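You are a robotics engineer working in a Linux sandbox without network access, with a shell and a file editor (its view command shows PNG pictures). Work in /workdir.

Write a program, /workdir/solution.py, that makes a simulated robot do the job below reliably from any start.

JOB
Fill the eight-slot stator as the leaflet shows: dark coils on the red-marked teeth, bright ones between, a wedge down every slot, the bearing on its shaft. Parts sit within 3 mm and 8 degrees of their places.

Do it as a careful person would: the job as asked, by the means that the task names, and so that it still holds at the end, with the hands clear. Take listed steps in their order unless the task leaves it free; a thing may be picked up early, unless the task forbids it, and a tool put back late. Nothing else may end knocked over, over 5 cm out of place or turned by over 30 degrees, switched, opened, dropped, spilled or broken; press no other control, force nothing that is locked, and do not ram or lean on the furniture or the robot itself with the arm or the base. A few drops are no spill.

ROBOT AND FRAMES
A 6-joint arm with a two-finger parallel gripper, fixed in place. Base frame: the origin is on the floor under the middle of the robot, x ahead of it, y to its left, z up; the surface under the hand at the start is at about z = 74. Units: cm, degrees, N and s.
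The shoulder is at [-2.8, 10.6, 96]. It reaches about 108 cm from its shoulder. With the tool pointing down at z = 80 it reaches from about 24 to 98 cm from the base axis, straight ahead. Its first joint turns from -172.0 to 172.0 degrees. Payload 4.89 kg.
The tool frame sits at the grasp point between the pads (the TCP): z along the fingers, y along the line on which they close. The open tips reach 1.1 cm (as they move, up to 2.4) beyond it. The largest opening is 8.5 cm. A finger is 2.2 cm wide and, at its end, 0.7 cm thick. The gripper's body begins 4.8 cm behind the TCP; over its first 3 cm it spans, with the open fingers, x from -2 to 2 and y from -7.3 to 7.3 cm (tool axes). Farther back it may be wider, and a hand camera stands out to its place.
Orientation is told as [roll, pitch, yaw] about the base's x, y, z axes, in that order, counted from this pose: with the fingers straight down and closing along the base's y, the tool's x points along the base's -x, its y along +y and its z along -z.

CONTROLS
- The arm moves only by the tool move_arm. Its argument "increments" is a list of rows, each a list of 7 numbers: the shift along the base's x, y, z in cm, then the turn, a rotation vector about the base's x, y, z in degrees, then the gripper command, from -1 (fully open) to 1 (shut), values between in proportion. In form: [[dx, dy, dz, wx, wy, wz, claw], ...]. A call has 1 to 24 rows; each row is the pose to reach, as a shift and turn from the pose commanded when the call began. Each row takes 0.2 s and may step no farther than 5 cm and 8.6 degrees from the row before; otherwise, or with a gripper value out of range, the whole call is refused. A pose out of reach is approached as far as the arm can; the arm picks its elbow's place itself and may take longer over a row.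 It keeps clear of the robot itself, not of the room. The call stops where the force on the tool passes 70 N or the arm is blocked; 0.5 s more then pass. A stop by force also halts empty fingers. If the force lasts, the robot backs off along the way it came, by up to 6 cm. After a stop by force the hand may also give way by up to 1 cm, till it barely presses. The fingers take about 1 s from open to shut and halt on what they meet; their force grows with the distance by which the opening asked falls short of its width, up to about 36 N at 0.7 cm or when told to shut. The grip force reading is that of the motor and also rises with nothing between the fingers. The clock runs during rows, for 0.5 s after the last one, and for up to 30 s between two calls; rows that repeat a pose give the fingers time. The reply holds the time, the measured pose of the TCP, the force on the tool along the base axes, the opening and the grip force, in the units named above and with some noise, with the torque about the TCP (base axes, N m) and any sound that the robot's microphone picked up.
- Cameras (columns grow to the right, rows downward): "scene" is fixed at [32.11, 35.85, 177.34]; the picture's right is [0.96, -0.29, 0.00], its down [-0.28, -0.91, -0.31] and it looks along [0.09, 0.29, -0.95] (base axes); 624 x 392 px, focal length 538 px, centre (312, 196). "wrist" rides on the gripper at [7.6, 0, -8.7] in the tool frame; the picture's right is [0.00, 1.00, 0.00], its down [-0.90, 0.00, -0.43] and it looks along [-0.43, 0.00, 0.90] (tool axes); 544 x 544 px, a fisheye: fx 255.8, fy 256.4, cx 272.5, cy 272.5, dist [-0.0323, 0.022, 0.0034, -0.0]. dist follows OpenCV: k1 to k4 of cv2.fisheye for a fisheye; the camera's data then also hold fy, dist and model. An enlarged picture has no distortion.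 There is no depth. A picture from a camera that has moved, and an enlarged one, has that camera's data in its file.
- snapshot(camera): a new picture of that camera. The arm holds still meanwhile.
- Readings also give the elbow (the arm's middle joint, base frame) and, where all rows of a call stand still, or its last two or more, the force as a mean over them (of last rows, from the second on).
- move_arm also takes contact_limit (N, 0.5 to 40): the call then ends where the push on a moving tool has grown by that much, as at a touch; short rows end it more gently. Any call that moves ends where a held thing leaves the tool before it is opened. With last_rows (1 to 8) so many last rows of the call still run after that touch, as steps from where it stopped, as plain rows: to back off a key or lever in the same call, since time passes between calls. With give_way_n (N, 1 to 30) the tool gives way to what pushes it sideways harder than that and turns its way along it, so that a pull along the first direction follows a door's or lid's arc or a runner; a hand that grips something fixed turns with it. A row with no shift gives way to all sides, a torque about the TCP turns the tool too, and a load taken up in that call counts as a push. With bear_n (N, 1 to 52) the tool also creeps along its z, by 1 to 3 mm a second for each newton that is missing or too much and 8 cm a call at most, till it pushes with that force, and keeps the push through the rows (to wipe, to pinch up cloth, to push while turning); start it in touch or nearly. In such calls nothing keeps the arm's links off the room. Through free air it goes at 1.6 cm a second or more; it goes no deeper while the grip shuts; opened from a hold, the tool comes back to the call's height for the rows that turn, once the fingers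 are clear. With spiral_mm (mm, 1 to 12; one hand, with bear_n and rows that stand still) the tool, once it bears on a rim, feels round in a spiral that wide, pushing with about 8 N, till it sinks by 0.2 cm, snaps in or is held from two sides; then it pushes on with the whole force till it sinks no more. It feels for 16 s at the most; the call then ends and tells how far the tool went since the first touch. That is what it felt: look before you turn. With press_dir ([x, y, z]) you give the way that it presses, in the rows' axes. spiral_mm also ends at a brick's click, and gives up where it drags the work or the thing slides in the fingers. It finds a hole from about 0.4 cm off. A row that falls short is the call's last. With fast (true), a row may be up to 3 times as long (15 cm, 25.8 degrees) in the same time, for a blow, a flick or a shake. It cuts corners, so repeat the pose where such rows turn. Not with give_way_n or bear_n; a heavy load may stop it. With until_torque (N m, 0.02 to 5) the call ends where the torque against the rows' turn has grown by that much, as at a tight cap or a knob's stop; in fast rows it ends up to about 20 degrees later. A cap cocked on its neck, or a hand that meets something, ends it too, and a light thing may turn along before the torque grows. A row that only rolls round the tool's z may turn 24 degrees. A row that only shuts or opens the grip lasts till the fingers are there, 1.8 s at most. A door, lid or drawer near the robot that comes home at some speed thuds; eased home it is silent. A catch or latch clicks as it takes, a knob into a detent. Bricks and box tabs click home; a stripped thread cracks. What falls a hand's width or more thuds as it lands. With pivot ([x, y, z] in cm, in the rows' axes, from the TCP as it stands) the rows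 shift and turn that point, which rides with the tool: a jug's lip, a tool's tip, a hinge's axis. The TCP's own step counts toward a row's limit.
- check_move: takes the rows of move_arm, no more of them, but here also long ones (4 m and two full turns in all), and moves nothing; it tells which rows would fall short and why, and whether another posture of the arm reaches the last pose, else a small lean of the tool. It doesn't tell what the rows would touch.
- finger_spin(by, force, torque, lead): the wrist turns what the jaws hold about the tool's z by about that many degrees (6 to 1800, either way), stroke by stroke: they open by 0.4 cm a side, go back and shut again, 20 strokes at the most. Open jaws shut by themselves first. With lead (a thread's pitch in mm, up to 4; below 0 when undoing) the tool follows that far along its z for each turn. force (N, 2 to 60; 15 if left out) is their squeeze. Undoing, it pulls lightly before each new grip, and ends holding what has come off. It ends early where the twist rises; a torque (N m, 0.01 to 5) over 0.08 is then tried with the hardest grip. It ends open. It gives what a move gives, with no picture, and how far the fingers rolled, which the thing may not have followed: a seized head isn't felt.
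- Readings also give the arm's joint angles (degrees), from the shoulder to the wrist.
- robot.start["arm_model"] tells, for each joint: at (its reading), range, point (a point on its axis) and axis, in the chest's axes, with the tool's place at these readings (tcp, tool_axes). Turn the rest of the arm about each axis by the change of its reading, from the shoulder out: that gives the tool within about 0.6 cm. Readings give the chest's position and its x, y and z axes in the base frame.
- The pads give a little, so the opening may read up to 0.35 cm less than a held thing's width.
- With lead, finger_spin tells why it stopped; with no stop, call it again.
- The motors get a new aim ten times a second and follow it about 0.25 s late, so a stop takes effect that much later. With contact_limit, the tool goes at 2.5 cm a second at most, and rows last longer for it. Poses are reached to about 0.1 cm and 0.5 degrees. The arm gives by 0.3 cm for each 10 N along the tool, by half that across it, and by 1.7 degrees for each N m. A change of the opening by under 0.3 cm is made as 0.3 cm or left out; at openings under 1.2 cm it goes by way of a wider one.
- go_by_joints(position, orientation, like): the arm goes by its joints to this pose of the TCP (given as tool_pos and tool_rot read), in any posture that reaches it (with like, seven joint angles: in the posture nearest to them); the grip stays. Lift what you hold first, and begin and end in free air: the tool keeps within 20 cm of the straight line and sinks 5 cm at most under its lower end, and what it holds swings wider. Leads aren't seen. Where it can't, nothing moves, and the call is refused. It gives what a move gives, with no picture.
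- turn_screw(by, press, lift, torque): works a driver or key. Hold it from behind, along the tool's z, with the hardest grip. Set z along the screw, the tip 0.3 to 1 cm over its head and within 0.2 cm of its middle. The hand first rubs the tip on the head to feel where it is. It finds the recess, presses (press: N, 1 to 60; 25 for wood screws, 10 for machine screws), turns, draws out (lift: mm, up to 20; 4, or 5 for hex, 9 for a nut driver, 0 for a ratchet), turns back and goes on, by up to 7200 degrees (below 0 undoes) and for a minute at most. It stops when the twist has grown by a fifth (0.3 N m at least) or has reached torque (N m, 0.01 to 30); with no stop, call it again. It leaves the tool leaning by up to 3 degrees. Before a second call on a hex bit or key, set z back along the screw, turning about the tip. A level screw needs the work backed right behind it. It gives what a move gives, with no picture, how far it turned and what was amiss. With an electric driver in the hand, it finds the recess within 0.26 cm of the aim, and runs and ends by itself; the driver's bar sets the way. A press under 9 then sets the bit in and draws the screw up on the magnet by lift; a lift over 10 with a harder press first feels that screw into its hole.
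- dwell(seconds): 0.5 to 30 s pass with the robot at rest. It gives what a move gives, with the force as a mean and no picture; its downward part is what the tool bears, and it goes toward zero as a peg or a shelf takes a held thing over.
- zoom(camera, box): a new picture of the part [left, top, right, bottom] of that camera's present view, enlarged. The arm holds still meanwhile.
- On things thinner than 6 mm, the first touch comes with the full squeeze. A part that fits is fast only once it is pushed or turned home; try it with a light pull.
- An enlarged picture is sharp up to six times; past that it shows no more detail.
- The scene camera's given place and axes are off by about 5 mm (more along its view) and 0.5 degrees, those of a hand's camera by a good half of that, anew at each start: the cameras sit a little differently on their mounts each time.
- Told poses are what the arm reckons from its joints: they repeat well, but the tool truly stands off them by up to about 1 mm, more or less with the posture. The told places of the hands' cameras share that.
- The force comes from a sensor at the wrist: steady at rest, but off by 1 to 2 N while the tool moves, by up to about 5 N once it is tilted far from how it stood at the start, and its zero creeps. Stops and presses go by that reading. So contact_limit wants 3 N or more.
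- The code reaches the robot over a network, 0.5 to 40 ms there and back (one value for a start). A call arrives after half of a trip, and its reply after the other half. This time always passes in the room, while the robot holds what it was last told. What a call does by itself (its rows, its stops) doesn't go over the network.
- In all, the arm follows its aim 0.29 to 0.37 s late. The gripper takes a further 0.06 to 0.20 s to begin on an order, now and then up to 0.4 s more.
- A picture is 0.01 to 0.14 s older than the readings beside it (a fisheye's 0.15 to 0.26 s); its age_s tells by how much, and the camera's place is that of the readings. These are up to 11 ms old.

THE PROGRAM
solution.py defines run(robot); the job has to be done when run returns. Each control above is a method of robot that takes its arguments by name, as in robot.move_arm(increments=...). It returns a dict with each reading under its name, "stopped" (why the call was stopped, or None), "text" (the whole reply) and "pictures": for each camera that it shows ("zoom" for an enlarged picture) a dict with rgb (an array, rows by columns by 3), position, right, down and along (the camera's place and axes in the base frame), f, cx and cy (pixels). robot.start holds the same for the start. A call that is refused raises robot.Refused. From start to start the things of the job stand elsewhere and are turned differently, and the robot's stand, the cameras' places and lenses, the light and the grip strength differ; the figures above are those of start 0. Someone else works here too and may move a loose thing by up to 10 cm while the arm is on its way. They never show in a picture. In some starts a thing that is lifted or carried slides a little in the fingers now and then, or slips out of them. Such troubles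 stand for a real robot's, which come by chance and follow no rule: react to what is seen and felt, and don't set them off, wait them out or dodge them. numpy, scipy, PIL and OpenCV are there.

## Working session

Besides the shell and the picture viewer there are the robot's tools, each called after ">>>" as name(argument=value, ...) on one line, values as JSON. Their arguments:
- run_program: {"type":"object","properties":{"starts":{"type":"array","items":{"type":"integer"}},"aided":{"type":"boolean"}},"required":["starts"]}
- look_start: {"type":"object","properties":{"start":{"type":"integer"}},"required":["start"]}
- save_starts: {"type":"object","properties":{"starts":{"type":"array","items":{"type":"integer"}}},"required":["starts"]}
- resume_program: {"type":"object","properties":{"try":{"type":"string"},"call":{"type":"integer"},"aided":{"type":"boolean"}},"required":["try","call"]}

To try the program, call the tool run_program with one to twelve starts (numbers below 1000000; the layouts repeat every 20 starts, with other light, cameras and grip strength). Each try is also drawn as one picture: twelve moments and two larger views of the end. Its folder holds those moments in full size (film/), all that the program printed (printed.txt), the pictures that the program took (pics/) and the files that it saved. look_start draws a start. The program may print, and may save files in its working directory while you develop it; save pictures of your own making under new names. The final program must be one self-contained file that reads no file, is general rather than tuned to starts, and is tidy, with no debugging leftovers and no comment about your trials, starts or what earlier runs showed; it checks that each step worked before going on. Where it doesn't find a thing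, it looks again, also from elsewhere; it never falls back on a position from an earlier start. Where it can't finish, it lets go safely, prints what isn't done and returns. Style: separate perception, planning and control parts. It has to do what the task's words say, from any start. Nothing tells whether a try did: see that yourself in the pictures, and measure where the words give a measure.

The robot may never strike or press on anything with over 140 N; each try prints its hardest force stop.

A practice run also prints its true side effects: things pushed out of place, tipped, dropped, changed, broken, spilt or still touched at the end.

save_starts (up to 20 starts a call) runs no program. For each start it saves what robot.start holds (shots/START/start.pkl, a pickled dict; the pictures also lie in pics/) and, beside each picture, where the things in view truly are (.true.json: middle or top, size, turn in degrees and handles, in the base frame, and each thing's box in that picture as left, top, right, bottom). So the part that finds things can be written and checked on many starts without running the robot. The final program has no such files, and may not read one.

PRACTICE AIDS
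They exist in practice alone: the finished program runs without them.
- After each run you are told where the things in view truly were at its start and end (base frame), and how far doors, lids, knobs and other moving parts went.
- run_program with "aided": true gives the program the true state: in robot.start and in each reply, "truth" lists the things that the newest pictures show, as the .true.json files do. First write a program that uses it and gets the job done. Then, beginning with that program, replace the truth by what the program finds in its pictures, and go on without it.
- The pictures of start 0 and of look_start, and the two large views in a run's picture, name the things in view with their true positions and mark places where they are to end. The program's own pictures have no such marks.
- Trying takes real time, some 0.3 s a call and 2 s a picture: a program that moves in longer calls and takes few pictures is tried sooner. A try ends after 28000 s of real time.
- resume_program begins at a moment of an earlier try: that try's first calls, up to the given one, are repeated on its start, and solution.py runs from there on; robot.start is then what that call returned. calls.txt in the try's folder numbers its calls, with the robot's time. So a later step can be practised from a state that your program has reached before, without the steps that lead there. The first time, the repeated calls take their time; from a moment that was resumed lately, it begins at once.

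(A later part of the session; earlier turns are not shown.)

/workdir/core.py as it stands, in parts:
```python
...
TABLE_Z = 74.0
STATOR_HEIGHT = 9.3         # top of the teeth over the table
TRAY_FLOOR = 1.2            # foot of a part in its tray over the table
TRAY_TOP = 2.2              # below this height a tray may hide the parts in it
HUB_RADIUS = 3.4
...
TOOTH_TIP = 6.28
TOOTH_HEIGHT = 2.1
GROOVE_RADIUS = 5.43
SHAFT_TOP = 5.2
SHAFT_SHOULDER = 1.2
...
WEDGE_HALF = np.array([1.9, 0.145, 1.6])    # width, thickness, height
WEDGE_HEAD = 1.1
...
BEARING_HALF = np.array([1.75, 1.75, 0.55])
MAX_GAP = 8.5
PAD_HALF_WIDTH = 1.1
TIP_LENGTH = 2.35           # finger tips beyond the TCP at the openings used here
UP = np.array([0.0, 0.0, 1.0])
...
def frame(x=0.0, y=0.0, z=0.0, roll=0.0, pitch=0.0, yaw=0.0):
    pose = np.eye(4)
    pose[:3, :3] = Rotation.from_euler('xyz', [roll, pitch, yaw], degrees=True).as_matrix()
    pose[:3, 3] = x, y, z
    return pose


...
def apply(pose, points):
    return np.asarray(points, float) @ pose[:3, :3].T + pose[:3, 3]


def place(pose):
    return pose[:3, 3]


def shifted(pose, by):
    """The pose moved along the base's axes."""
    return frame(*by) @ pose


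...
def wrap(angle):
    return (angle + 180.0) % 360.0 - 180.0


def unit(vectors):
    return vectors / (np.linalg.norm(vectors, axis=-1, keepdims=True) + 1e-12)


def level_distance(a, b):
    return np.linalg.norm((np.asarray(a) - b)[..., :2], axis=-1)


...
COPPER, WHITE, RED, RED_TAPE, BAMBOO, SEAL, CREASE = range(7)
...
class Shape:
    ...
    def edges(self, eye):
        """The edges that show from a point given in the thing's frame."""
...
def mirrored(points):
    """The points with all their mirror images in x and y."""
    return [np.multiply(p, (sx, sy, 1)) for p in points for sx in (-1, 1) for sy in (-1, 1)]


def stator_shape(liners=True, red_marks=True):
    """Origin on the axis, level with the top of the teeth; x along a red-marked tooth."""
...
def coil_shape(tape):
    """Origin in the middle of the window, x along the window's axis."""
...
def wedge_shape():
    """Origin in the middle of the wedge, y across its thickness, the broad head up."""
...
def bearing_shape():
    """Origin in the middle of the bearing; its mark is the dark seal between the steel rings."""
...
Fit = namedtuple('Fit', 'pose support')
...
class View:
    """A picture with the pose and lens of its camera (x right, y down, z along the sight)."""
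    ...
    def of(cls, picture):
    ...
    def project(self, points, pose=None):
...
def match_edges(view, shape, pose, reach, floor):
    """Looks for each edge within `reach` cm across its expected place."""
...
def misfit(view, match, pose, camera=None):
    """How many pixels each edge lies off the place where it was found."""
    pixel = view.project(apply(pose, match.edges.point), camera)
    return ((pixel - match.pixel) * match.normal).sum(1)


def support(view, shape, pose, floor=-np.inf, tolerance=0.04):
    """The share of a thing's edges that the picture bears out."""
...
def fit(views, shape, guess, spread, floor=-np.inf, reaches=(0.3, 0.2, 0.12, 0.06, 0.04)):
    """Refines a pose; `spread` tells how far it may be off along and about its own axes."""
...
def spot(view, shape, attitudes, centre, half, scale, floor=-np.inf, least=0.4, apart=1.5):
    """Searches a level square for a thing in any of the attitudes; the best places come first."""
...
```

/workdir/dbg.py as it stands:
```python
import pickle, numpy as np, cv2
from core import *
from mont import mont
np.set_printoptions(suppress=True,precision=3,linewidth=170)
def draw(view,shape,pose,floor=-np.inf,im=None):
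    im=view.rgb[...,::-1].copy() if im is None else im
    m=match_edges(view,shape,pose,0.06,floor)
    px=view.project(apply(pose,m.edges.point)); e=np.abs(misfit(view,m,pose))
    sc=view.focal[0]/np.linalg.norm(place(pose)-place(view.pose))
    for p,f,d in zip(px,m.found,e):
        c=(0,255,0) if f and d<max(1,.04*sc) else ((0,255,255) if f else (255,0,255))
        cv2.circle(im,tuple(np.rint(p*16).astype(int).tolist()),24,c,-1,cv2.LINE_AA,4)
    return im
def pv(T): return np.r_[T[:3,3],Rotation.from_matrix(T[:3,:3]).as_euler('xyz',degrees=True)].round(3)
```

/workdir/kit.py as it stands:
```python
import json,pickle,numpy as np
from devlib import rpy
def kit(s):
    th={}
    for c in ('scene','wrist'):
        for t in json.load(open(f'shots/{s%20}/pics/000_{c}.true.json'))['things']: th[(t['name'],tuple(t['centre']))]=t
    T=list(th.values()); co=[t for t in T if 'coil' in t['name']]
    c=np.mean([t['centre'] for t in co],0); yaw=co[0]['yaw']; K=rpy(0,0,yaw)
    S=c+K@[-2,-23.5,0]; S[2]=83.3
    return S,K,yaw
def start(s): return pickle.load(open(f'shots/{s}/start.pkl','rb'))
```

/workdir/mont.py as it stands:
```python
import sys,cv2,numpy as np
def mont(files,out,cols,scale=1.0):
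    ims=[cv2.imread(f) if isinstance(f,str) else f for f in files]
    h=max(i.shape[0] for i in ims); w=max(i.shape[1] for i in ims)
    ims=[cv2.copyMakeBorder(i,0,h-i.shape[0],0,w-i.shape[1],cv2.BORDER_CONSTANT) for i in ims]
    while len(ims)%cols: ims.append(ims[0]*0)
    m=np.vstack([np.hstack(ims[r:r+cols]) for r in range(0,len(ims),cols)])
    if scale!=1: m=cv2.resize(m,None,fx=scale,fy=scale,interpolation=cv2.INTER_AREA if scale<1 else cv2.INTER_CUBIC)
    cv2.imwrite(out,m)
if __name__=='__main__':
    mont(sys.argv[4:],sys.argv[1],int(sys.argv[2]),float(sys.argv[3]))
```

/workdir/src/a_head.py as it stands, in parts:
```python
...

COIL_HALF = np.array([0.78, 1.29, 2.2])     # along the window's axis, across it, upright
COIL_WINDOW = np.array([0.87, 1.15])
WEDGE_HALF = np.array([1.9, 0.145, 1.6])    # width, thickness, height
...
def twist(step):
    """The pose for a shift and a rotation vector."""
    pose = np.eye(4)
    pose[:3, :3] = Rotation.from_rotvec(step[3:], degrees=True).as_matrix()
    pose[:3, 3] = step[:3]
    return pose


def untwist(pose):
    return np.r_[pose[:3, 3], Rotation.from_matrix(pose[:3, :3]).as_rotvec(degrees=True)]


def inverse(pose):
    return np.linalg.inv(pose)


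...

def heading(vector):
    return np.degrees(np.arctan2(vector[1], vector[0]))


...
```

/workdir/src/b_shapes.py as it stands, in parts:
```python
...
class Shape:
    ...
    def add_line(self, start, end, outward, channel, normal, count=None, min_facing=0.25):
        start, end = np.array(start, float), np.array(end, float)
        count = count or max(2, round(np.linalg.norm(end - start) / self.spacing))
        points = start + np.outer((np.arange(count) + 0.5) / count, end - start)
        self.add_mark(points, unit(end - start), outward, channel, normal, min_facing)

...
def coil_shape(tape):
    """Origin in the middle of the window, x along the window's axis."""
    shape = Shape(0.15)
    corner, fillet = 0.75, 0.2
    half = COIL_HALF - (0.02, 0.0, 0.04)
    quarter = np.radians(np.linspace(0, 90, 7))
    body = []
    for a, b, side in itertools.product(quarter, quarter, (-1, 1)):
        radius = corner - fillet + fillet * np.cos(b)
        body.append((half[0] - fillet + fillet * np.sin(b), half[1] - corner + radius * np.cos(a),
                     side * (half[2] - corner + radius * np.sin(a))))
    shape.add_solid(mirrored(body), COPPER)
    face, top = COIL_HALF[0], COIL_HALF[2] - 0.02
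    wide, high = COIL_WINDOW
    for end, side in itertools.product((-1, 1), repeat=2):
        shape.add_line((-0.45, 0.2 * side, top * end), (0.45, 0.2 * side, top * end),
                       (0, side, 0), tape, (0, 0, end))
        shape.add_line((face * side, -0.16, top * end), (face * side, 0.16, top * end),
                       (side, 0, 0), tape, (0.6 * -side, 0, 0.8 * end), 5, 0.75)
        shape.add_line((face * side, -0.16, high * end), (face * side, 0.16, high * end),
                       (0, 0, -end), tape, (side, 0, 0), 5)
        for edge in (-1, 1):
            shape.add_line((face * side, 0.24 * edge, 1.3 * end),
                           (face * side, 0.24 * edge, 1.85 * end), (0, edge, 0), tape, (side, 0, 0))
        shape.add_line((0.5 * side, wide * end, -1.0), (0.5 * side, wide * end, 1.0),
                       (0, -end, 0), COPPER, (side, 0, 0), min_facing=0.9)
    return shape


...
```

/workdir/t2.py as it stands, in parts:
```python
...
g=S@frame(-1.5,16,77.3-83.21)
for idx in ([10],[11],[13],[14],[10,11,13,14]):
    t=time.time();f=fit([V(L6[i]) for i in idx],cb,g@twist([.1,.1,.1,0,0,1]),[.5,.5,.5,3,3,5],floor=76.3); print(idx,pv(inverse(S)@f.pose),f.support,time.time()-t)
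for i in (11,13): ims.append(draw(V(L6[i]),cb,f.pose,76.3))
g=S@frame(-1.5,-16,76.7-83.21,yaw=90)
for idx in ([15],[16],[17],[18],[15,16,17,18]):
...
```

View /workdir/pics/m.png

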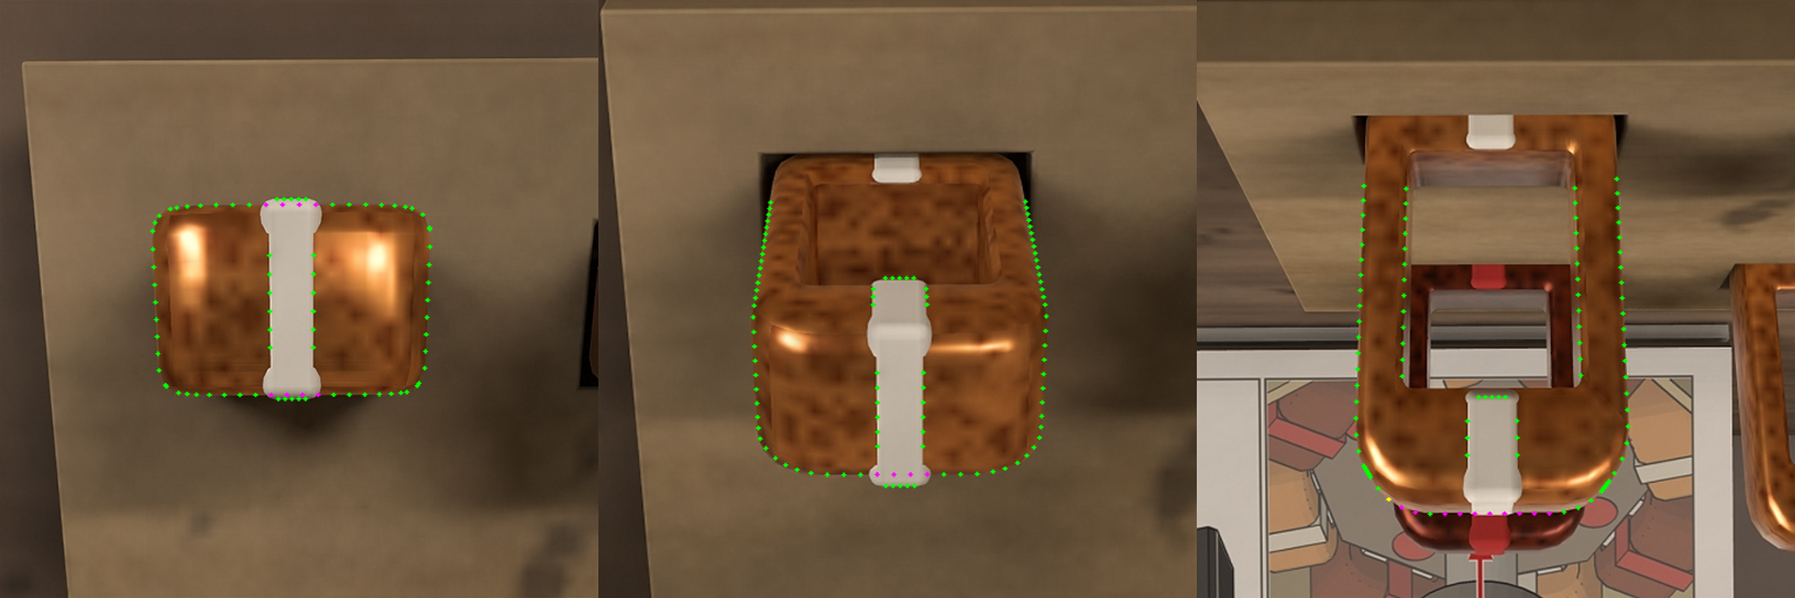

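```bash
cd /workdir && df -h . | tail -1 && ls runs/008_start2/pics | head -8 && tail -c 1500 runs/009_start9/printed.txt && head -5 runs/008_start2/calls.txt | cut -c1-200 && python3 - <<'EOF'
import re
p='src/a_head.py'; s=open(p).read()
s=s.replace("COIL_HALF = np.array([0.78, 1.29, 2.2])     #","COIL_HALF = np.array([0.79, 1.315, 2.08])   #").replace("COIL_WINDOW = np.array([0.87, 1.15])","COIL_WINDOW = np.array([0.878, 1.165])")
s=s.replace('''def heading(vector):''','''def blend(start, end, share):
    """The pose that share of the straight, shortest way from one pose to another."""
    return start @ twist(share * untwist(inverse(start) @ end))


def separation(a, b):
    """The distance and the angle between two poses."""
    step = untwist(inverse(a) @ b)
    return np.linalg.norm(step[:3]), np.linalg.norm(step[3:])


def between(start, end, step, turn):
    """Poses on the straight way to `end`, at most `step` cm and `turn` degrees apart."""
    distance, angle = separation(start, end)
    count = max(1, int(np.ceil(max(distance / step, angle / turn))))
    return [blend(start, end, (k + 1) / count) for k in range(count)]


def heading(vector):''')
open(p,'w').write(s)
p='src/b_shapes.py'; s=open(p).read()
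s=s.replace('''    corner, fillet = 0.75, 0.2
    half = COIL_HALF - (0.02, 0.0, 0.04)
''','''    half, corner, fillet = COIL_HALF, 0.68, 0.22
''').replace("face, top = COIL_HALF[0], COIL_HALF[2] - 0.02","face, top = half[0] + 0.025, half[2] + 0.02")
s=s.replace('''shape.add_line((face * side, -0.16, top * end), (face * side, 0.16, top * end),''','''shape.add_line((face * side, -0.16, 2.065 * end), (face * side, 0.16, 2.065 * end),''')
s=s.replace('''            shape.add_line((face * side, 0.24 * edge, 1.3 * end),
                           (face * side, 0.24 * edge, 1.85 * end), (0, edge, 0), tape, (side, 0, 0))''','''            ends = [(face * side, 0.235 * edge, z * end) for z in (1.3, 1.75)]
            shape.add_line(*ends, (0, edge, 0), tape, (side, 0, 0))''')
open(p,'w').write(s)
EOF
cat src/[abc]_*.py > core.py; sed -i 's/S@frame(-1.5,-16,/S@frame(-1.5,-21,/; s/(\[10\],\[11\],\[13\],\[14\],\[10,11,13,14\])/([10],[11],[13],[10,11,13])/' t2.py; python3 t2.py
```

```text
/dev/vda        252G  1.7G   80G   3% /
000_scene.json
000_scene.png
000_wrist.json
000_wrist.png
019_zoom.json
019_zoom.png
043_zoom.json
043_zoom.png
OUT [] [58.  17.  83.3] 0.0
CHK ['every row is in reach', 'every row is in reach', 'every row is in reach', 'every row is in reach', 'every row is in reach', 'every row is in reach']
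1 1.9 s move_arm
2 4.7 s move_arm
3 6.4 s move_arm
4 8.4 s move_arm
5 9.9 s move_arm
[43.145 67.118 83.222 -0.001  0.001 44.829] 0.5596134404243414 0.20621395111083984
[10] [-1.561 16.017 -5.887 -0.     0.184 -0.105] 0.9344338445879571 0.028336763381958008
[11] [-1.563 16.013 -5.816 -0.029 -0.486  0.218] 0.9357524144683153 0.03603672981262207
[13] [-1.563 16.03  -5.865 -0.042  0.873  0.665] 0.819823029532067 0.03552389144897461
[10, 11, 13] [-1.553 16.021 -5.856  0.125  0.    -0.085] 0.8939181422763212 0.09355354309082031
[15] [ -1.4   -20.961  -6.532  -0.066  -0.122  89.991] 1.0000000000000002 0.03664541244506836
[16] [ -1.505 -21.025  -6.455  -1.55    0.044  89.985] 1.0 0.035115957260131836
[17] [ -1.446 -20.988  -6.549  -1.393  -0.272  91.531] 0.8721725095848821 0.03262209892272949
[18] [ -1.433 -20.732  -6.164  -0.077  -2.016  89.902] 0.9729039651611847 0.06283712387084961
[15, 16, 17, 18] [ -1.406 -20.992  -6.554  -0.779   0.028  89.921] 0.7688407934466357 0.1491391658782959
[62.568 68.93  75.592 -0.007  0.991 -0.   ] 0.9722387027478554
held [ 0.573 -0.035 -2.038 -0.007  1.522 -0.135] 0.814435926067224
pre [ 0.622 -0.042 -2.041 -0.082  1.617 -0.118] 0.8441987346390668
in [ 0.973  0.007 -2.031  0.026  2.882 -0.178] 0.7143710804102128
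wheld [ 0.05   0.037 -3.031 -0.07  -0.442 -0.695] 0.7287712305305115
wpre [-0.597  0.067 -2.304 -0.879  4.899  0.451] 0.7505712625946432
bheld [ 0.191 -0.005 -2.012  0.063  0.057  0.   ] 1.0000000000000002
```

```bash
cd /workdir && python3 - <<'EOF'
import json
T=json.load(open('shots/0/pics/000_wrist.true.json'))
for t in T['things'][:16:3]: print(t)
EOF
cat > src/d_finding.py <<'EOF'


# ======================================================================================
# Perception: the stator and the parts
# ======================================================================================

# A stance is a way to rest: its attitude, the usual height of the middle over the table,
# the height below which a tray may hide edges, and the turn after which it looks the same.
Stance = namedtuple('Stance', 'attitude height hidden period')
Kind = namedtuple('Kind', 'name shape half stances')
Part = namedtuple('Part', 'kind pose support')

COIL_STANCES = [Stance(frame(), TRAY_FLOOR + COIL_HALF[2], TRAY_TOP, 180)]
WEDGE_STANCES = [Stance(frame(), TRAY_FLOOR + WEDGE_HALF[2], TRAY_TOP, 180)]
BEARING_STANCES = [Stance(frame(), TRAY_FLOOR, -1.0, 1)]

DARK_COIL = Kind('dark coil', coil_shape(RED_TAPE), COIL_HALF, COIL_STANCES)
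BRIGHT_COIL = Kind('bright coil', coil_shape(WHITE), COIL_HALF, COIL_STANCES)
WEDGE = Kind('wedge', wedge_shape(), WEDGE_HALF, WEDGE_STANCES)
BEARING = Kind('bearing', bearing_shape(), BEARING_HALF, BEARING_STANCES)
KINDS = (DARK_COIL, BRIGHT_COIL, WEDGE, BEARING)
STATOR = stator_shape()
LINERS = stator_shape(red_marks=False)


def best_of(fits):
    return max(fits, key=lambda found: found.support, default=None)


def spot_stator(views):
    """The stator's rough pose from wide pictures, or None."""
    attitudes = [frame(yaw=yaw) for yaw in range(0, 45, 5)]
    centre = np.array([50.0, 30.0, TABLE_Z + STATOR_HEIGHT])
    return best_of(found for view in views
                   for found in spot(view, LINERS, attitudes, centre, 65, 4, least=0.5, apart=8))


def fit_stator(view, near):
    """The stator's pose in one close picture, with x along a red tooth, or None."""
    attitudes = [frame(yaw=yaw) for yaw in range(0, 90, 3)]
    rough = best_of(spot(view, STATOR, attitudes, near, 3.5, 8, least=0.3))
    if rough is None:
        return None
    found = best_of(fit([view], STATOR, rough.pose @ frame(yaw=yaw), (1, 1, 1, 2, 2, 3),
                        reaches=(0.5, 0.3, 0.2, 0.1, 0.05)) for yaw in (0, 45))
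    return found if found.support > 0.5 else None


def calibrate(views, fits):
    """The stator's pose and the camera's offset on its mount that agree with all the views."""
    matches = [match_edges(view, STATOR, found.pose, 0.06, -np.inf)
               for view, found in zip(views, fits)]
    spread = np.array([3, 3, 3, 0.05, 0.05, 5, 1, 1, 1, 1, 1, 1])

    def errors(values):
        stator, offset = fits[0].pose @ twist(values[:6]), twist(values[6:])
        tilt = np.degrees(stator[2, :2]) / spread[3:5]
        misfits = []
        for view, found, match in zip(views, fits, matches):
            quarters = round(heading((inverse(stator) @ found.pose)[:, 0]) / 90)
            pose = stator @ frame(yaw=90 * quarters)
            misfits.append(misfit(view, match, pose, view.pose @ offset)[match.found])
        return np.concatenate([*misfits, tilt, values[6:] / spread[6:]])

    values = least_squares(errors, np.zeros(12)).x
    solved = least_squares(errors, values, loss='soft_l1', f_scale=0.7)
    stator = fits[0].pose @ twist(solved.x[:6])
    level = frame(*place(stator), yaw=heading(stator[:, 0]))
    return level, twist(solved.x[6:]), float(np.median(np.abs(solved.fun)))


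def find_parts(views, kind, centre, half, table, scale, least):
    """The parts of a kind, near `centre`, on which two views agree; the surest come first."""
    parts = []
    for stance in kind.stances:
        floor = table + stance.hidden
        attitudes = [frame(yaw=yaw) @ stance.attitude for yaw in range(0, stance.period, 10)]
        middle = np.r_[centre[:2], table + stance.height]
        for rough in spot(views[0], kind.shape, attitudes, middle, half, scale, floor)[:14]:
            sight = place(views[0].pose) - place(rough.pose)
            guess = max((shifted(rough.pose, sight / sight[2] * rise)
                         for rise in np.arange(-1.4, 1.9, 0.2)),
                        key=lambda pose: support(views[1], kind.shape, pose, floor, 0.15))
            spread = np.r_[0.5, 0.5, 0.5, np.abs(guess[2, :3]) * 8 + 1]
            found = fit(views, kind.shape, guess, spread, floor)
            parts.append(Part(kind, *found))
    return distinct(part for part in parts if part.support >= least)


def distinct(parts):
    """The parts without those that are only weaker readings of another."""
    kept = []
    for part in sorted(parts, key=lambda p: -p.support):
        if all(level_distance(place(part.pose), place(other.pose)) > 2.0 for other in kept):
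            kept.append(part)
    return kept


def fit_held(view, kind, hold):
    """How a part sits in the fingers, which let it slide and swing between them only."""
    found = fit([view], kind.shape, view.hand @ hold, (0.1, 0.05, 0.1, 0.5, 2, 0.5),
                reaches=(0.15, 0.1, 0.06, 0.04))
    return Fit(inverse(view.hand) @ found.pose, found.support)


class Eyes:
    """Takes pictures and keeps the hand camera's calibration."""

    def __init__(self, robot, hand):
        self.robot, self.hand = robot, hand
        self.first = [View.of(picture) for picture in robot.start['pictures'].values()]
        self.lens = View.of(robot.start['pictures']['wrist'])
        self.mount = inverse(hand.pose) @ self.lens.pose
        self.offset = np.eye(4)

    def own(self, picture):
        view = View.of(picture)
        view.hand = view.pose @ inverse(self.mount)
        view.pose = view.pose @ self.offset
        return view

    def wide(self):
        return [self.own(self.robot.snapshot(camera='wrist')['pictures']['wrist']),
                View.of(self.robot.snapshot(camera='scene')['pictures']['scene'])]

    def close(self, point, radius):
        """An enlarged picture of the surroundings of a point."""
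        camera = self.hand.pose @ self.mount @ self.offset
        middle = self.lens.project(point, camera)
        half = self.lens.focal[0] * np.arctan2(radius, np.linalg.norm(point - place(camera)))
        size = self.lens.rgb.shape[0]
        middle = np.clip(middle, half, size - half)
        box = [int(round(edge)) for edge in np.r_[middle - half, middle + half]]
        return self.own(self.robot.zoom(camera='wrist', box=box)['pictures']['zoom'])
EOF
cat > src/e_planning.py <<'EOF'


# ======================================================================================
# Planning: reach, free room, routes and grasps
# ======================================================================================

Seat = namedtuple('Seat', 'name kind pose approach')
Plan = namedtuple('Plan', 'grasp hold goal')

PAD_POINT = 1.15            # from the TCP towards the tips: the point of the pads that grips
HOVER = 6.0
TRANSIT = 11.5              # the TCP's height over the teeth while it travels


class Arm:
    """The arm's kinematics, from the model that the robot gives."""

    def __init__(self, start):
        model = start['arm_model']
        chest = frame(*start['chest position'])
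        chest[:3, :3] = np.transpose(start['chest axes'])
        limits = np.array(model['range'])
        used = limits[:, 1] > limits[:, 0]
        self.points = apply(chest, model['point'])[used]
        self.axes = unit(np.array(model['axis']) @ chest[:3, :3].T)[used]
        self.home = np.array(model['at'])[used]
        self.limits = limits[used] + (12, -12)
        self.tool = frame(*start['tool_pos'], *start['tool_rot'])
        self.base = self.points[0]

    def forward(self, joints):
        """The hand's pose and its derivatives by the joints."""
        turns = Rotation.from_rotvec(self.axes * (joints - self.home)[:, None], degrees=True)
        chain, axes, points = np.eye(4), [], []
        for turn, axis, point in zip(turns.as_matrix(), self.axes, self.points):
            axes.append(chain[:3, :3] @ axis)
            points.append(apply(chain, point))
            link = np.eye(4)
            link[:3, :3], link[:3, 3] = turn, point - turn @ point
            chain = chain @ link
        pose = chain @ self.tool
        return pose, np.c_[np.radians(np.cross(axes, place(pose) - points)), axes].T

    def wrist_turn(self, pose):
        """About the last joint's angle for a hand that points down."""
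        swing = heading(place(pose) - self.base) - heading(place(self.tool) - self.base)
        return wrap(self.home[-1] + swing - heading(pose[:, 1]) + heading(self.tool[:, 1]))

    def reaches(self, pose):
        joints = self.home.copy()
        joints[0] += heading(place(pose) - self.base) - heading(place(self.tool) - self.base)
        joints[-1] = self.wrist_turn(pose)
        for _ in range(16):
            now, slope = self.forward(joints)
            error = np.r_[place(pose) - place(now), untwist(pose @ inverse(now))[3:]]
            if np.abs(error).max() < 0.05:
                return bool(((joints > self.limits[:, 0]) & (joints < self.limits[:, 1])).all())
            change = np.linalg.solve(slope.T @ slope + 1e-4 * np.eye(6), slope.T @ error)
            joints += change / max(1.0, np.abs(change).max() / 20)
        return False

    def drawn_in(self, pose):
        """The pose, drawn towards the base as far as it takes to reach it."""
        inward = unit((self.base - place(pose)) * (1, 1, 0))
        nearer = (shifted(pose, inward * pull) for pull in range(0, 24, 2))
        return next((near for near in nearer if self.reaches(near)), pose)

    def route(self, start, goal, height):
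        """Poses that lead up, across at `height` and down, turning the way the wrist allows."""
        swing = heading(place(goal) - self.base) - heading(place(start) - self.base)
        turn = wrap(swing) - (self.wrist_turn(goal) - self.wrist_turn(start))
        unturned = goal.copy()
        unturned[:3, :3] = (frame(yaw=-turn) @ goal)[:3, :3]
        poses = []
        for share in np.linspace(0, 1, 6):
            pose = frame(yaw=share * turn) @ blend(start, unturned, share)
            pose[:3, 3] = (1 - share) * place(start) + share * place(goal)
            pose[2, 3] = max(pose[2, 3], height)
            poses.append(self.drawn_in(pose))
        return poses + [goal]


def hand_outline(gap):
    """Points on the surface of the fingers, the gripper and its camera."""
    inner = gap / 2
    layers = [(-TIP_LENGTH, PAD_HALF_WIDTH, inner, inner + 0.7),
              (-1.3, PAD_HALF_WIDTH, inner, inner + 1.35),
              (1.0, 1.4, inner, inner + 1.8), (3.0, 1.8, inner, inner + 2.6),
              (4.8, 2.0, 0.0, 6.2 + gap / 8), (7.8, 3.8, 0.0, 6.2 + gap / 8),
              (12.0, 4.0, 0.0, 4.0), (18.0, 5.0, 0.0, 5.0), (24.0, 6.0, 0.0, 6.0)]
    points = [(x, y, z) for z, wide, near, far in layers
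              for x in (0, wide) for y in (near, (near + far) / 2, far)]
    camera = itertools.product((-10.0, -7.6, -5.0), (-2.5, 0.0, 2.5), (8.0, 12.0))
    return np.vstack([mirrored(points), list(camera)])


class Room:
    """What the hand has to keep clear of: boxes with rounded upright edges."""

    def __init__(self, stator):
        self.table = stator[2, 3] - STATOR_HEIGHT
        self.fixed = [(stator @ frame(z=-1.0), (0, 0, 2.2), TOOTH_TIP + 0.1),
                      (stator, (0, 0, SHAFT_TOP), 0.8),
                      (stator @ frame(z=-STATOR_HEIGHT), (3.0, 3.0, 7.0), 0.0)]
        self.parts = []

    def clearance(self, hand, gap, but=None):
        points = apply(hand, hand_outline(gap))
        boxes = self.fixed + [(part.pose, part.kind.half, 0.0) for part in self.parts
                              if but is None or level_distance(place(part.pose), place(but)) > 2]
        least = np.inf
        for pose, half, radius in boxes:
            beyond = np.maximum(np.abs(apply(inverse(pose), points)) - half, 0)
            level = np.maximum(np.linalg.norm(beyond[:, :2], axis=1) - radius, 0)
            least = min(least, np.hypot(level, beyond[:, 2]).min())
        return least


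def seats_of(stator):
    """All places on the stator. `approach` leads from a place to where the way in begins."""
    seats = []
    for tooth in range(8):
        outward = stator @ frame(yaw=45 * tooth)
        seats.append(Seat(f'tooth {tooth + 1}', BRIGHT_COIL if tooth % 2 else DARK_COIL,
                          outward @ frame(HUB_RADIUS + COIL_HALF[0], 0, -TOOTH_HEIGHT / 2),
                          3.9 * outward[:3, 0]))
        slot = outward @ frame(yaw=22.5)
        seats.append(Seat(f'slot {tooth + 1}', WEDGE,
                          slot @ frame(GROOVE_RADIUS, 0, WEDGE_HEAD - WEDGE_HALF[2], yaw=90),
                          4.0 * UP))
    seats.append(Seat('the shaft', BEARING, stator @ frame(z=SHAFT_SHOULDER + BEARING_HALF[2]),
                      5.2 * UP))
    return seats


def opening_for(kind):
    return 2 * kind.half[1] + (2.0 if kind is BEARING else 1.2)


def hand_on(kind, lean=0.0, back=0.0):
    """The hand's pose in the frame of a part that it grips, `back` cm behind the middle."""
    height = {'wedge': 1.85, 'bearing': 0.8}.get(kind.name, 0.8)
    return frame(-back, 0, height, pitch=lean) @ frame(z=PAD_POINT)


def plan_transfer(arm, room, part, seat):
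    """The plainest grasp with which the arm can both take a part and bring it to its seat."""
    kind = part.kind
    turns = range(0, 360, 15) if kind is BEARING else (0, 180)
    outward = heading(place(part.pose) - arm.base)
    options = []
    for turn, lean in itertools.product(turns, (0, -8, 8, -16, 16, -24, 24, -30, 30)):
        grasp = part.pose @ frame(yaw=turn) @ hand_on(kind, lean)
        hold = inverse(hand_on(kind, lean))
        facing = abs(wrap(heading(grasp[:, 0]) - outward))
        for end in turns[::len(turns) // 2]:
            goal = seat.pose @ frame(yaw=end + (heading(grasp[:, 0]) - heading(seat.pose[:, 0])
                                                if kind is BEARING else 0))
            wrist = [arm.wrist_turn(pose) for pose in (grasp, goal @ inverse(hold))]
            inward = lean * (goal[:3, 0] @ seat.approach) < 0
            cost = 20 * abs(lean) + facing + 0.5 * abs(wrist[1] - wrist[0]) + 500 * inward
            options.append((cost, Plan(grasp, hold, goal)))
    for _, plan in sorted(options, key=lambda option: option[0]):
        seated = plan.goal @ inverse(plan.hold)
        poses = (shifted(plan.grasp, HOVER * UP), plan.grasp, shifted(seated, seat.approach), seated)
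        if (room.clearance(plan.grasp, opening_for(kind), but=part.pose) > 0.15
                and all(arm.reaches(pose) for pose in poses)):
            return plan
    return None


def calibration_poses(arm, stator, mount):
    """Hand poses that show the stator from above, turned and leaning in several ways."""
    ahead = heading(stator - arm.base)
    stand = frame(*(np.array([-1.7, 0, 19.5]) - place(mount)))
    attitudes = [(0, 0, 0), (0, 0, 100), (22, 0, 0), (0, -25, 0), (-22, 0, 0), (0, 0, -100)]
    return [arm.drawn_in(frame(*stator, roll, pitch, ahead + yaw) @ stand)
            for roll, pitch, yaw in attitudes]
EOF
cat > src/f_control.py <<'EOF'


# ======================================================================================
# Control
# ======================================================================================

class Hand:
    """Moves the gripper to absolute poses and keeps its latest readings."""

    FAST, SLOW, FEELING = 4.5, 0.6, 0.1     # cm a row
    TURN = 8.0                              # degrees a row
    ROWS = 21

    def __init__(self, robot):
        self.robot = robot
        self.read(robot.start)
        self.aim = self.pose
        self.claw = self.claw_for(self.gap)

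    @staticmethod
    def claw_for(gap):
        return float(np.clip(1 - 2 * gap / MAX_GAP, -1, 1))

    def read(self, reply):
        self.pose = frame(*reply['tool_pos'], *reply['tool_rot'])
        self.force = np.array(reply.get('mean force', reply['contact_force']))
        self.gap = reply['finger_gap']

    def row(self, pose):
        turn = untwist(pose @ inverse(self.aim))[3:]
        return [*map(float, place(pose) - place(self.aim)), *map(float, turn), self.claw]

    def move(self, *poses, step=FAST, rest=0, **limits):
        """Goes through the poses; False if a touch or a lost part stopped it."""
        path = [self.aim]
        for pose in poses:
            path += between(path[-1], pose, step, self.TURN)
        for first in range(1, len(path), self.ROWS):
            batch = path[first:first + self.ROWS]
            if first + self.ROWS >= len(path):
                batch += batch[-1:] * rest
            reply = self.robot.move_arm(increments=[self.row(pose) for pose in batch], **limits)
            self.read(reply)
            self.aim = self.pose if reply['stopped'] else batch[-1]
            if reply['stopped']:
                return False
        return True

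    def shift(self, by, **options):
        return self.move(shifted(self.aim, by), **options)

    def feel(self, pose, limit, step=FEELING):
        """Goes slowly to a pose; False if it met something on the way."""
        return self.move(pose, step=step, contact_limit=limit)

    def open(self, gap):
        self.claw = self.claw_for(gap)
        self.move(self.aim, rest=1)

    def shut(self):
        self.claw = 1.0
        self.move(self.aim, rest=2)

    def holds(self, kind):
        width = 2 * kind.half[1]
        return self.claw == 1.0 and max(0.12, width - 0.35) < self.gap < width + 0.25
EOF
cat > src/g_job.py <<'EOF'


# ======================================================================================
# The job
# ======================================================================================

class GiveUp(Exception):
    """The job cannot be finished."""


class Job:
    def __init__(self, robot):
        self.hand = Hand(robot)
        self.eyes = Eyes(robot, self.hand)
        self.arm = Arm(robot.start)
        self.transit = TABLE_Z + STATOR_HEIGHT + TRANSIT
        self.stator = self.room = None
        self.open_seats = []

    def do(self):
        self.find_stator()
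        self.survey()
        for kind in KINDS:
            self.fill(kind)

    def travel(self, goal, rest=2):
        return self.hand.move(*self.arm.route(self.hand.aim, goal, self.transit), rest=rest)

    def find_stator(self):
        rough = spot_stator(self.eyes.first)
        near = place(rough.pose)
        views, fits = [], []
        for index in range(6):
            self.travel(calibration_poses(self.arm, near, self.eyes.mount)[index])
            view = self.eyes.close(near, 9.0 if index == 0 else 7.5)
            found = fit_stator(view, near)
            if found:
                views.append(view)
                fits.append(found)
                near = place(fits[0].pose)
        self.stator, self.eyes.offset, error = calibrate(views, fits)
        note('stator', pose=self.stator, offset=self.eyes.offset, error=error, s=[f.support for f in fits])
        self.room = Room(self.stator)
        self.transit = self.stator[2, 3] + TRANSIT
        self.open_seats = seats_of(self.stator)

    def survey(self):
        outward = heading(place(self.stator) - self.arm.base)
        yaw = outward + (heading(self.stator[:, 0]) - outward + 45) % 90 - 45
        bench = frame(*place(self.stator)[:2], self.room.table, yaw=yaw)
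        centres = apply(bench, [(2, side, 3) for side in (-28, 0, 28)])
        tiles = []
        for side in (-8, 8):
            self.travel(self.arm.drawn_in(bench @ frame(2, side, 36)))
            tiles.append([self.eyes.close(centre, 19) for centre in centres])
        parts = [part for kind in KINDS for centre, views in zip(centres, zip(*tiles))
                 for part in find_parts(views, kind, centre, 20, self.room.table, 10, 0.5)]
        self.room.parts = distinct(parts)
        note('survey', parts=[(p.kind.name, p.pose, p.support) for p in self.room.parts])

    def fill(self, kind):
        def distance(thing):
            return level_distance(place(thing.pose), self.arm.base)

        for seat in sorted((s for s in self.open_seats if s.kind is kind), key=distance)[::-1]:
            parts = [p for p in self.room.parts if p.kind is kind and p.support > 0.6]
            if not parts:
                raise GiveUp('no ' + kind.name)
            part = min(parts, key=distance)
            self.room.parts = [p for p in self.room.parts if p is not part]
            part = self.examine(part, seat)
            if part is None:
                note('gone')
                continue
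            plan = plan_transfer(self.arm, self.room, part, seat)
            if not self.pick(part, plan):
                note('missed')
                self.hand.open(opening_for(kind))
                continue
            if not self.carry(kind, plan, seat):
                note('lost')
                self.eyes.wide()
                self.hand.open(opening_for(kind))
                continue
            {'wedge': self.set_wedge, 'bearing': self.set_bearing}.get(kind.name, self.set_coil)(kind, plan, seat)
            self.verify(seat)

    def examine(self, part, seat):
        plan = plan_transfer(self.arm, self.room, part, seat)
        gap = opening_for(part.kind)
        self.hand.claw = self.hand.claw_for(gap)
        above = shifted(plan.grasp, HOVER * UP)
        asides = [shifted(above, 2 * UP) @ frame(y=side) for side in (-7, 7)]
        aside = min(asides, key=lambda pose: level_distance(place(pose), self.arm.base))
        views = []
        for pose in (aside, above):
            while self.room.clearance(pose, gap) < 1.5:
                pose = shifted(pose, UP)
            pose = self.arm.drawn_in(pose)
            if views:
                self.hand.move(pose, rest=2)
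            else:
                self.travel(pose)
            views.append(self.eyes.close(place(part.pose), 4.5))
        found = find_parts(views[::-1], part.kind, place(part.pose), 2.0, self.room.table, 16, 0.5)
        note('examine', kind=part.kind.name, was=part.pose, found=[(p.pose, p.support) for p in found])
        return found[0] if found else None

    def pick(self, part, plan):
        hand = self.hand
        hand.move(shifted(plan.grasp, 3.5 * UP))
        ok = hand.feel(plan.grasp, 5, step=0.3)
        hand.shut()
        note('grip', ok=ok, hold=inverse(hand.pose) @ part.pose)
        hand.shift(2 * UP, step=hand.SLOW)
        hand.shift((HOVER - 2) * UP)
        return hand.holds(part.kind)

    def carry(self, kind, plan, seat):
        hand = self.hand
        ok = self.travel(shifted(plan.goal, seat.approach) @ inverse(plan.hold))
        return ok and hand.holds(kind)

    def held(self, kind, plan):
        view = self.eyes.close(place(self.hand.pose @ plan.hold), 3.5)
        found = fit_held(view, kind, plan.hold)
        note('held', kind=kind.name, hold=plan.hold, found=found.pose, s=found.support)
        return found.pose

    def set_coil(self, kind, plan, seat):
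        hand, outward = self.hand, unit(seat.approach)
        hold = self.held(kind, plan)
        threaded = shifted(plan.goal, 1.1 * outward) @ inverse(hold)
        hand.move(shifted(threaded, 2.1 * outward))
        ok = hand.feel(threaded, 6)
        note('thread', ok=ok, short=(place(hand.pose) - place(threaded)) @ outward)
        hand.open(3.0)
        back = 1.05 if plan.goal[:3, 0] @ outward < 0 else -1.05
        seated = plan.goal @ hand_on(kind, back=back)
        hand.move(shifted(seated, 1.1 * outward), step=0.3)
        hand.shut()
        before = hand.force
        hand.move(shifted(seated, -0.15 * outward), step=0.15, rest=2)
        note('home', push=(hand.force - before) @ outward, short=(place(hand.pose) - place(seated)) @ outward)
        hand.open(3.0)
        hand.move(shifted(seated, 1.0 * outward), shifted(seated, 1.0 * outward + 3 * UP), step=hand.SLOW)

    def set_wedge(self, kind, plan, seat):
        hand = self.hand
        self.held(kind, plan)
        hold = plan.hold
        entered = shifted(plan.goal, 1.2 * UP) @ inverse(hold)
        ok = hand.feel(entered, 4, step=0.14)
        note('enter', ok=ok, short=place(hand.pose)[2] - entered[2, 3])
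        hand.open(1.5)
        hand.shift(3 * UP, step=1.0)

    def set_bearing(self, kind, plan, seat):
        hand = self.hand
        hold = self.held(kind, plan)
        seated = plan.goal @ inverse(hold)
        hand.move(shifted(seated, 4.9 * UP))
        ok = hand.feel(shifted(seated, 0.05 * UP), 5, step=0.15)
        note('enter', ok=ok, short=place(hand.pose)[2] - seated[2, 3])
        hand.open(5.5)
        hand.shift(6 * UP, step=1.0)

    def verify(self, seat):
        self.hand.claw = self.hand.claw_for(5.5)
        pose = self.hand.aim.copy()
        pose[:3, 3] = place(seat.pose) + 2.0 * pose[:3, 0]
        pose[2, 3] = self.transit - 2
        self.hand.move(pose, rest=2)
        view = self.eyes.close(place(seat.pose), 4.5)
        found = fit([view], seat.kind.shape, seat.pose, (0.2, 0.2, 0.2, 3, 3, 3))
        note('verify', seat=seat.name, kind=seat.kind.name, at=seat.pose, off=inverse(seat.pose) @ found.pose, s=found.support)


def run(robot):
    Job(robot).do()
EOF
cat > src/z_dev.py <<'EOF'


# ---------------- development footer ----------------
import pickle, time, traceback
LOG = []
STATE = {'calls': 0, 'reply': None, 'truth': None, 'pics': []}
def pv(T): return np.r_[T[:3,3],Rotation.from_matrix(T[:3,:3]).as_euler('xyz',degrees=True)].round(2).tolist()
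def note(tag, **kw):
    r = STATE['reply'] or {}
    LOG.append(dict(tag=tag, call=STATE['calls'], pics=STATE['pics'], truth=STATE['truth'], reply={k:v for k,v in r.items() if k not in ('pictures','truth','text')}, **kw))
    STATE['pics'] = []
class Spy:
    def __init__(s, robot): s._r = robot; s.start = robot.start; s.Refused = robot.Refused; STATE['truth'] = robot.start.get('truth')
    def __getattr__(s, name):
        f = getattr(s._r, name)
        def g(**kw):
            r = f(**kw); STATE['calls'] += 1
            if r.get('truth') is not None: STATE['truth'] = r['truth']
            if r.get('pictures'): STATE['pics'].append(STATE['calls'])
            if 'tool_pos' in r:
                STATE['reply'] = r
                if r['stopped'] or r.get('sound'): note('event', stopped=r['stopped'], text=r['text'])
            return r
        return g
_run = run
def run(robot):
    t = time.time()
    try: _run(Spy(robot))
    except Exception: print(traceback.format_exc()[-900:])
    note('end')
    pickle.dump(LOG, open('log.pkl', 'wb'))
    print('real', round(time.time() - t), 'calls', STATE['calls'], 'events', [(e['call'], e['tag'], str(e.get('stopped'))[:40]) for e in LOG if e['tag'] in ('event','gone','lost','missed')][:12])
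EOF
cat > build.sh <<'EOF'
cd /workdir; cat src/[a-g]_*.py > core.py; cat src/[a-z]_*.py > solution.py
EOF
sh build.sh; python3 - <<'EOF'
from core import *
from kit import kit,start
import time
for s in (13,2,0,9):
    st=start(s); arm=Arm(st); S,K,yaw=kit(s); stator=frame(*S,yaw=yaw); room=Room(stator); seats=seats_of(stator)
    t=time.time()
    print([arm.reaches(p) for p in calibration_poses(arm,S,frame(-7.6,0,8.6))])
    for (u,v,k) in ((5.5,31,DARK_COIL),(-1.5,16,BRIGHT_COIL),(5.5,-31,WEDGE)):
        part=Part(k,stator@frame(u,v,-5.9 if k is not WEDGE else -6.5,yaw=90*(k is WEDGE)),1)
        out=[]
        for seat in seats:
            if seat.kind is k:
                p=plan_transfer(arm,room,part,seat)
                out.append(p and (round(untwist(p.hold)[4]),round(arm.wrist_turn(p.grasp)),round(arm.wrist_turn(p.goal@inverse(p.hold)))))
        print(s,k.name,out,round(time.time()-t,1))
EOF
```

```text
{'name': 'dark running coil', 'centre': [23.7, 77.4, 77.4], 'size': [1.6, 2.6, 4.4], 'yaw': 45.0, 'tilt': 0, 'foot_top_z': [75.2, 79.6], 'box': [418, 118, 445, 141]}
{'name': 'broad bamboo wedge', 'centre': [60.5, 40.7, 76.8], 'size': [0.3, 3.8, 3.2], 'yaw': 45.0, 'tilt': 0, 'foot_top_z': [75.2, 78.4], 'box': [240, 288, 253, 304]}
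{'name': 'bright starting coil', 'centre': [27.2, 73.9, 77.4], 'size': [1.6, 2.6, 4.4], 'yaw': 45.0, 'tilt': 0, 'foot_top_z': [75.2, 79.6], 'box': [404, 132, 429, 154]}
{'name': 'broad bamboo wedge', 'centre': [61.9, 49.1, 76.8], 'size': [0.3, 3.8, 3.2], 'yaw': 45.0, 'tilt': 0, 'foot_top_z': [75.2, 78.4], 'box': [280, 293, 295, 310]}
{'name': 'dark running coil', 'centre': [39.2, 71.8, 77.4], 'size': [1.6, 2.6, 4.4], 'yaw': 45.0, 'tilt': 0, 'foot_top_z': [75.2, 79.6], 'box': [392, 192, 414, 210]}
{'name': 'broad bamboo wedge', 'centre': [72.5, 38.5, 76.8], 'size': [0.3, 3.8, 3.2], 'yaw': 45.0, 'tilt': 0, 'foot_top_z': [75.2, 78.4], 'box': [234, 332, 246, 347]}
[True, True, True, True, True, True]
13 dark coil [(24, 19, 1), (24, 19, 95), (24, 19, 3), (24, 19, -91)] 0.3
13 bright coil [(0, 13, -42), (0, 13, 50), (0, 13, -44), (0, 13, 45)] 0.3
13 wedge [(0, 69, 70), (0, 69, 28), (0, 69, -16), (0, 69, 118), (0, 69, 69), (0, 69, 22), (0, 69, -24), (0, 69, 112)] 0.4
[True, True, True, True, True, True]
2 dark coil [(16, 17, -1), (16, 17, 93), (16, 17, 1), (16, 17, -93)] 0.2
2 bright coil [(0, 11, -43), (0, 11, 48), (0, 11, -47), (0, 11, 42)] 0.3
2 wedge [(0, 67, 68), (0, 67, 26), (0, 67, -18), (0, 67, 115), (0, 67, 67), (0, 67, 19), (0, 67, 154), (0, 67, 110)] 0.3
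[True, True, True, True, True, True]
0 dark coil [(0, 16, -5), (0, 16, 89), (0, 16, -4), (0, 16, 82)] 0.0
0 bright coil [(0, 9, -47), (0, 9, 44), (0, 9, -51), (0, 9, 38)] 0.1
0 wedge [(0, 62, 64), (0, 62, 22), (0, 62, -22), (0, 62, 111), (0, 62, 62), (0, 62, 14), (0, 62, 149), (0, 62, 106)] 0.1
[True, True, True, True, True, True]
9 dark coil [(0, 25, 2), (0, 25, 97), (0, 25, 5), (0, 25, 89)] 0.0
9 bright coil [(0, 18, -40), (0, 18, 52), (0, 18, -44), (0, 18, 45)] 0.1
9 wedge [(0, 62, 71), (0, 62, 30), (0, 62, -14), (0, 62, 120), (0, 62, 70), (0, 62, 21), (0, 62, -25), (0, 62, 112)] 0.1
```

>>> run_program(starts=[0], aided=true)

```text
start 0: the program ran to its end; ended at 32 s after 20 calls; force stops 0; side effects: none; picture: runs/012_start0/film.png
truly, at the start (base frame, cm): dark running coil middle [23.7, 77.4, 77.4], turned 45.0 degrees; broad bamboo wedge middle [56.9, 44.2, 76.8], turned 45.0 degrees; bright starting coil middle [28.6, 82.4, 77.4], turned 45.0 degrees; broad bamboo wedge middle [60.5, 40.7, 76.8], turned 45.0 degrees; dark running coil middle [32.2, 78.8, 77.4], turned 45.0 degrees; broad bamboo wedge middle [64.0, 37.1, 76.8], turned 45.0 degrees; bright starting coil middle [27.2, 73.9, 77.4], turned 45.0 degrees; broad bamboo wedge middle [67.5, 33.6, 76.8], turned 45.0 degrees; dark running coil middle [30.8, 70.4, 77.4], turned 45.0 degrees; broad bamboo wedge middle [61.9, 49.1, 76.8], turned 45.0 degrees; bright starting coil middle [35.7, 75.3, 77.4], turned 45.0 degrees; broad bamboo wedge middle [65.4, 45.6, 76.8], turned 45.0 degrees; dark running coil middle [39.2, 71.8, 77.4], turned 45.0 degrees; broad bamboo wedge middle [68.9, 42.1, 76.8], turned 45.0 degrees; bright starting coil middle [34.3, 66.8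, 77.4], turned 45.0 degrees; broad bamboo wedge middle [72.5, 38.5, 76.8], turned 45.0 degrees
truly, at the end (base frame, cm): dark running coil middle [23.7, 77.4, 77.4], turned 45.0 degrees; broad bamboo wedge middle [56.9, 44.2, 76.8], turned 45.0 degrees; bright starting coil middle [28.6, 82.4, 77.4], turned 45.0 degrees; broad bamboo wedge middle [60.5, 40.7, 76.8], turned 45.0 degrees; dark running coil middle [32.2, 78.8, 77.4], turned 45.0 degrees; broad bamboo wedge middle [64.0, 37.1, 76.8], turned 45.0 degrees; bright starting coil middle [27.2, 73.9, 77.4], turned 45.0 degrees; broad bamboo wedge middle [67.5, 33.6, 76.8], turned 45.0 degrees; dark running coil middle [30.8, 70.4, 77.4], turned 45.0 degrees; broad bamboo wedge middle [61.9, 49.1, 76.8], turned 45.0 degrees; bright starting coil middle [35.7, 75.3, 77.4], turned 45.0 degrees; broad bamboo wedge middle [65.4, 45.6, 76.8], turned 45.0 degrees; dark running coil middle [39.2, 71.8, 77.4], turned 45.0 degrees; broad bamboo wedge middle [68.9, 42.1, 76.8], turned 45.0 degrees; bright starting coil middle [34.3, 66.8, 77.4], turned 45.0 degrees; broad bamboo wedge middle [72.5, 38.5, 76.8], turned 45.0 degrees
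Traceback (most recent call last):
  File "solution.py", line 1085, in run
    try: _run(Spy(robot))
         ~~~~^^^^^^^^^^^^
  File "solution.py", line 1057, in run
    Job(robot).do()
    ~~~~~~~~~~~~~^^
  File "solution.py", line 901, in do
    self.fill(kind)
    ~~~~~~~~~^^^^^^
  File "solution.py", line 948, in fill
    part = self.examine(part, seat)
  File "solution.py", line 969, in examine
    above = shifted(plan.grasp, HOVER * UP)
                    ^^^^^^^^^^
AttributeError: 'NoneType' object has no attribute 'grasp'

real 35 calls 20 events []
```

```bash
cd /workdir && cat > lg.py <<'EOF'
import pickle,sys,json,glob,os
from dbg import *
def load(run): 
    d=glob.glob(f'runs/{run}*')[0] if not os.path.isdir(run) else run
    return d,pickle.load(open(d+'/log.pkl','rb'))
def picture(d,n):
    f=sorted(glob.glob(f'{d}/pics/{n:03d}_*.json'))[0]; c=json.load(open(f))
    c['rgb']=cv2.imread(f[:-4]+'png')[...,::-1].copy(); return c
def view(d,L,n):
    v=View.of(picture(d,n)); st=View.of({**json.load(open(d+'/pics/000_wrist.json')),'rgb':None})
    e=[e for e in L if e['tag']=='stator'][0]
    mount=inverse(e['start'])@st.pose if 'start' in e else None
    if mount is not None: v.hand=v.pose@inverse(mount)
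    v.pose=v.pose@e['offset']; return v
EOF
sed -i "s/note('stator', pose=self.stator,/note('stator', start=self.arm.tool, pose=self.stator,/" src/g_job.py
python3 - <<'EOF'
from lg import *
d,L=load('012_start0')
print(os.listdir(d+'/pics')[:40])
for e in L:
    if e['tag']=='stator': print(pv(e['pose']),untwist(e['offset']),e['error'],np.round(e['s'],2),e['pics']); S=e['pose']
    if e['tag']=='survey':
        print(e['pics'])
        for n,p,s in e['parts']: print(n,pv(inverse(S)@p),round(s,2))
mont([picture(d,n)['rgb'][...,::-1].copy() for e in L[:2] for n in e['pics']],'pics/m.png',6,0.55)
EOF
```

```text
['007_zoom.json', '024_zoom.json', '012_zoom.json', '022_zoom.json', '000_scene.png', '017_zoom.json', '005_zoom.png', '023_zoom.png', '015_zoom.json', '022_zoom.png', '002_zoom.json', '000_wrist.json', '018_zoom.png', '000_scene.json', '012_zoom.png', '007_zoom.png', '010_zoom.json', '000_wrist.png', '023_zoom.json', '018_zoom.json', '019_zoom.json', '024_zoom.png', '010_zoom.png', '017_zoom.png', '002_zoom.png', '019_zoom.png', '005_zoom.json', '015_zoom.png']
[46.739 56.51  83.238  0.     0.    45.162] [ 0.084  0.262  0.095  0.081  0.039 -0.256] 0.2003116921466773 [0.88 0.96 0.91 0.88 0.94 0.96] [2, 4, 6, 8, 10, 12]
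[14, 15, 16, 18, 19, 20]
wedge [  5.577 -16.067  -6.746  -0.532   0.346  89.884] 1.0
wedge [ -1.467 -31.024  -6.628  -1.152   0.413  90.527] 1.0
wedge [ -1.475 -26.039  -6.632  -0.763   0.277  90.229] 0.99
wedge [ -1.459 -16.051  -6.694  -1.077   0.018  90.848] 0.93
wedge [ -1.477 -20.97   -6.55   -0.823   0.111  91.079] 0.91
dark coil [ 5.53  16.017 -6.01  -0.306  0.27  -1.487] 0.91
wedge [  5.538 -26.061  -6.698  -0.247   0.353  90.177] 0.89
dark coil [-1.472 31.03  -5.962 -0.399  0.258 -0.355] 0.87
wedge [  5.479 -30.971  -6.542  -0.519   0.398  90.205] 0.87
bearing [ 15.058 -12.525  -7.794   0.127   0.526 -45.146] 0.85
wedge [  5.495 -20.98   -6.57   -0.447   0.179  90.616] 0.84
dark coil [-1.454 21.028 -5.985 -0.369 -0.627 -1.018] 0.81
bright coil [ 5.584 31.11  -6.148 -0.874  0.104 -1.418] 0.8
bright coil [-1.439 15.932 -5.896 -1.271 -1.312 -2.141] 0.79
wedge [ 7.092 14.653 -6.592 -0.208  0.011 89.688] 0.73
wedge [ 23.719 -21.052  -8.313   0.041  -0.183 -13.844] 0.73
wedge [ -1.48  -23.15   -6.022  -2.052  -0.28   89.757] 0.69
wedge [ 17.004 -11.351  -8.256   0.011  -0.223  89.769] 0.68
dark coil [-1.561 24.822 -5.998 -0.168  0.021 -6.217] 0.66
wedge [ 7.063 29.549 -6.499 -0.193  0.154 91.705] 0.61
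wedge [ 6.834 24.243 -5.927  0.726 -0.46  90.714] 0.59
wedge [21.921 20.664 -7.283  0.374 -0.158 25.639] 0.58
bright coil [  5.858  21.138  -7.691   0.287   0.118 -11.423] 0.57
dark coil [  5.496  26.41   -6.741  -0.435  -0.392 -24.38 ] 0.56
wedge [  7.032 -14.68   -6.068  -0.286   0.057  89.97 ] 0.55Traceback (most recent call last):
  File "<stdin>", line 9, in <module>
  File "/workdir/lg.py", line 7, in picture
    f=sorted(glob.glob(f'{d}/pics/{n:03d}_*.json'))[0]; c=json.load(open(f))
      ~~~~~~~~~~~~~~~~~~~~~~~~~~~~~~~~~~~~~~~~~~~~~^^^
IndexError: list index out of range
```

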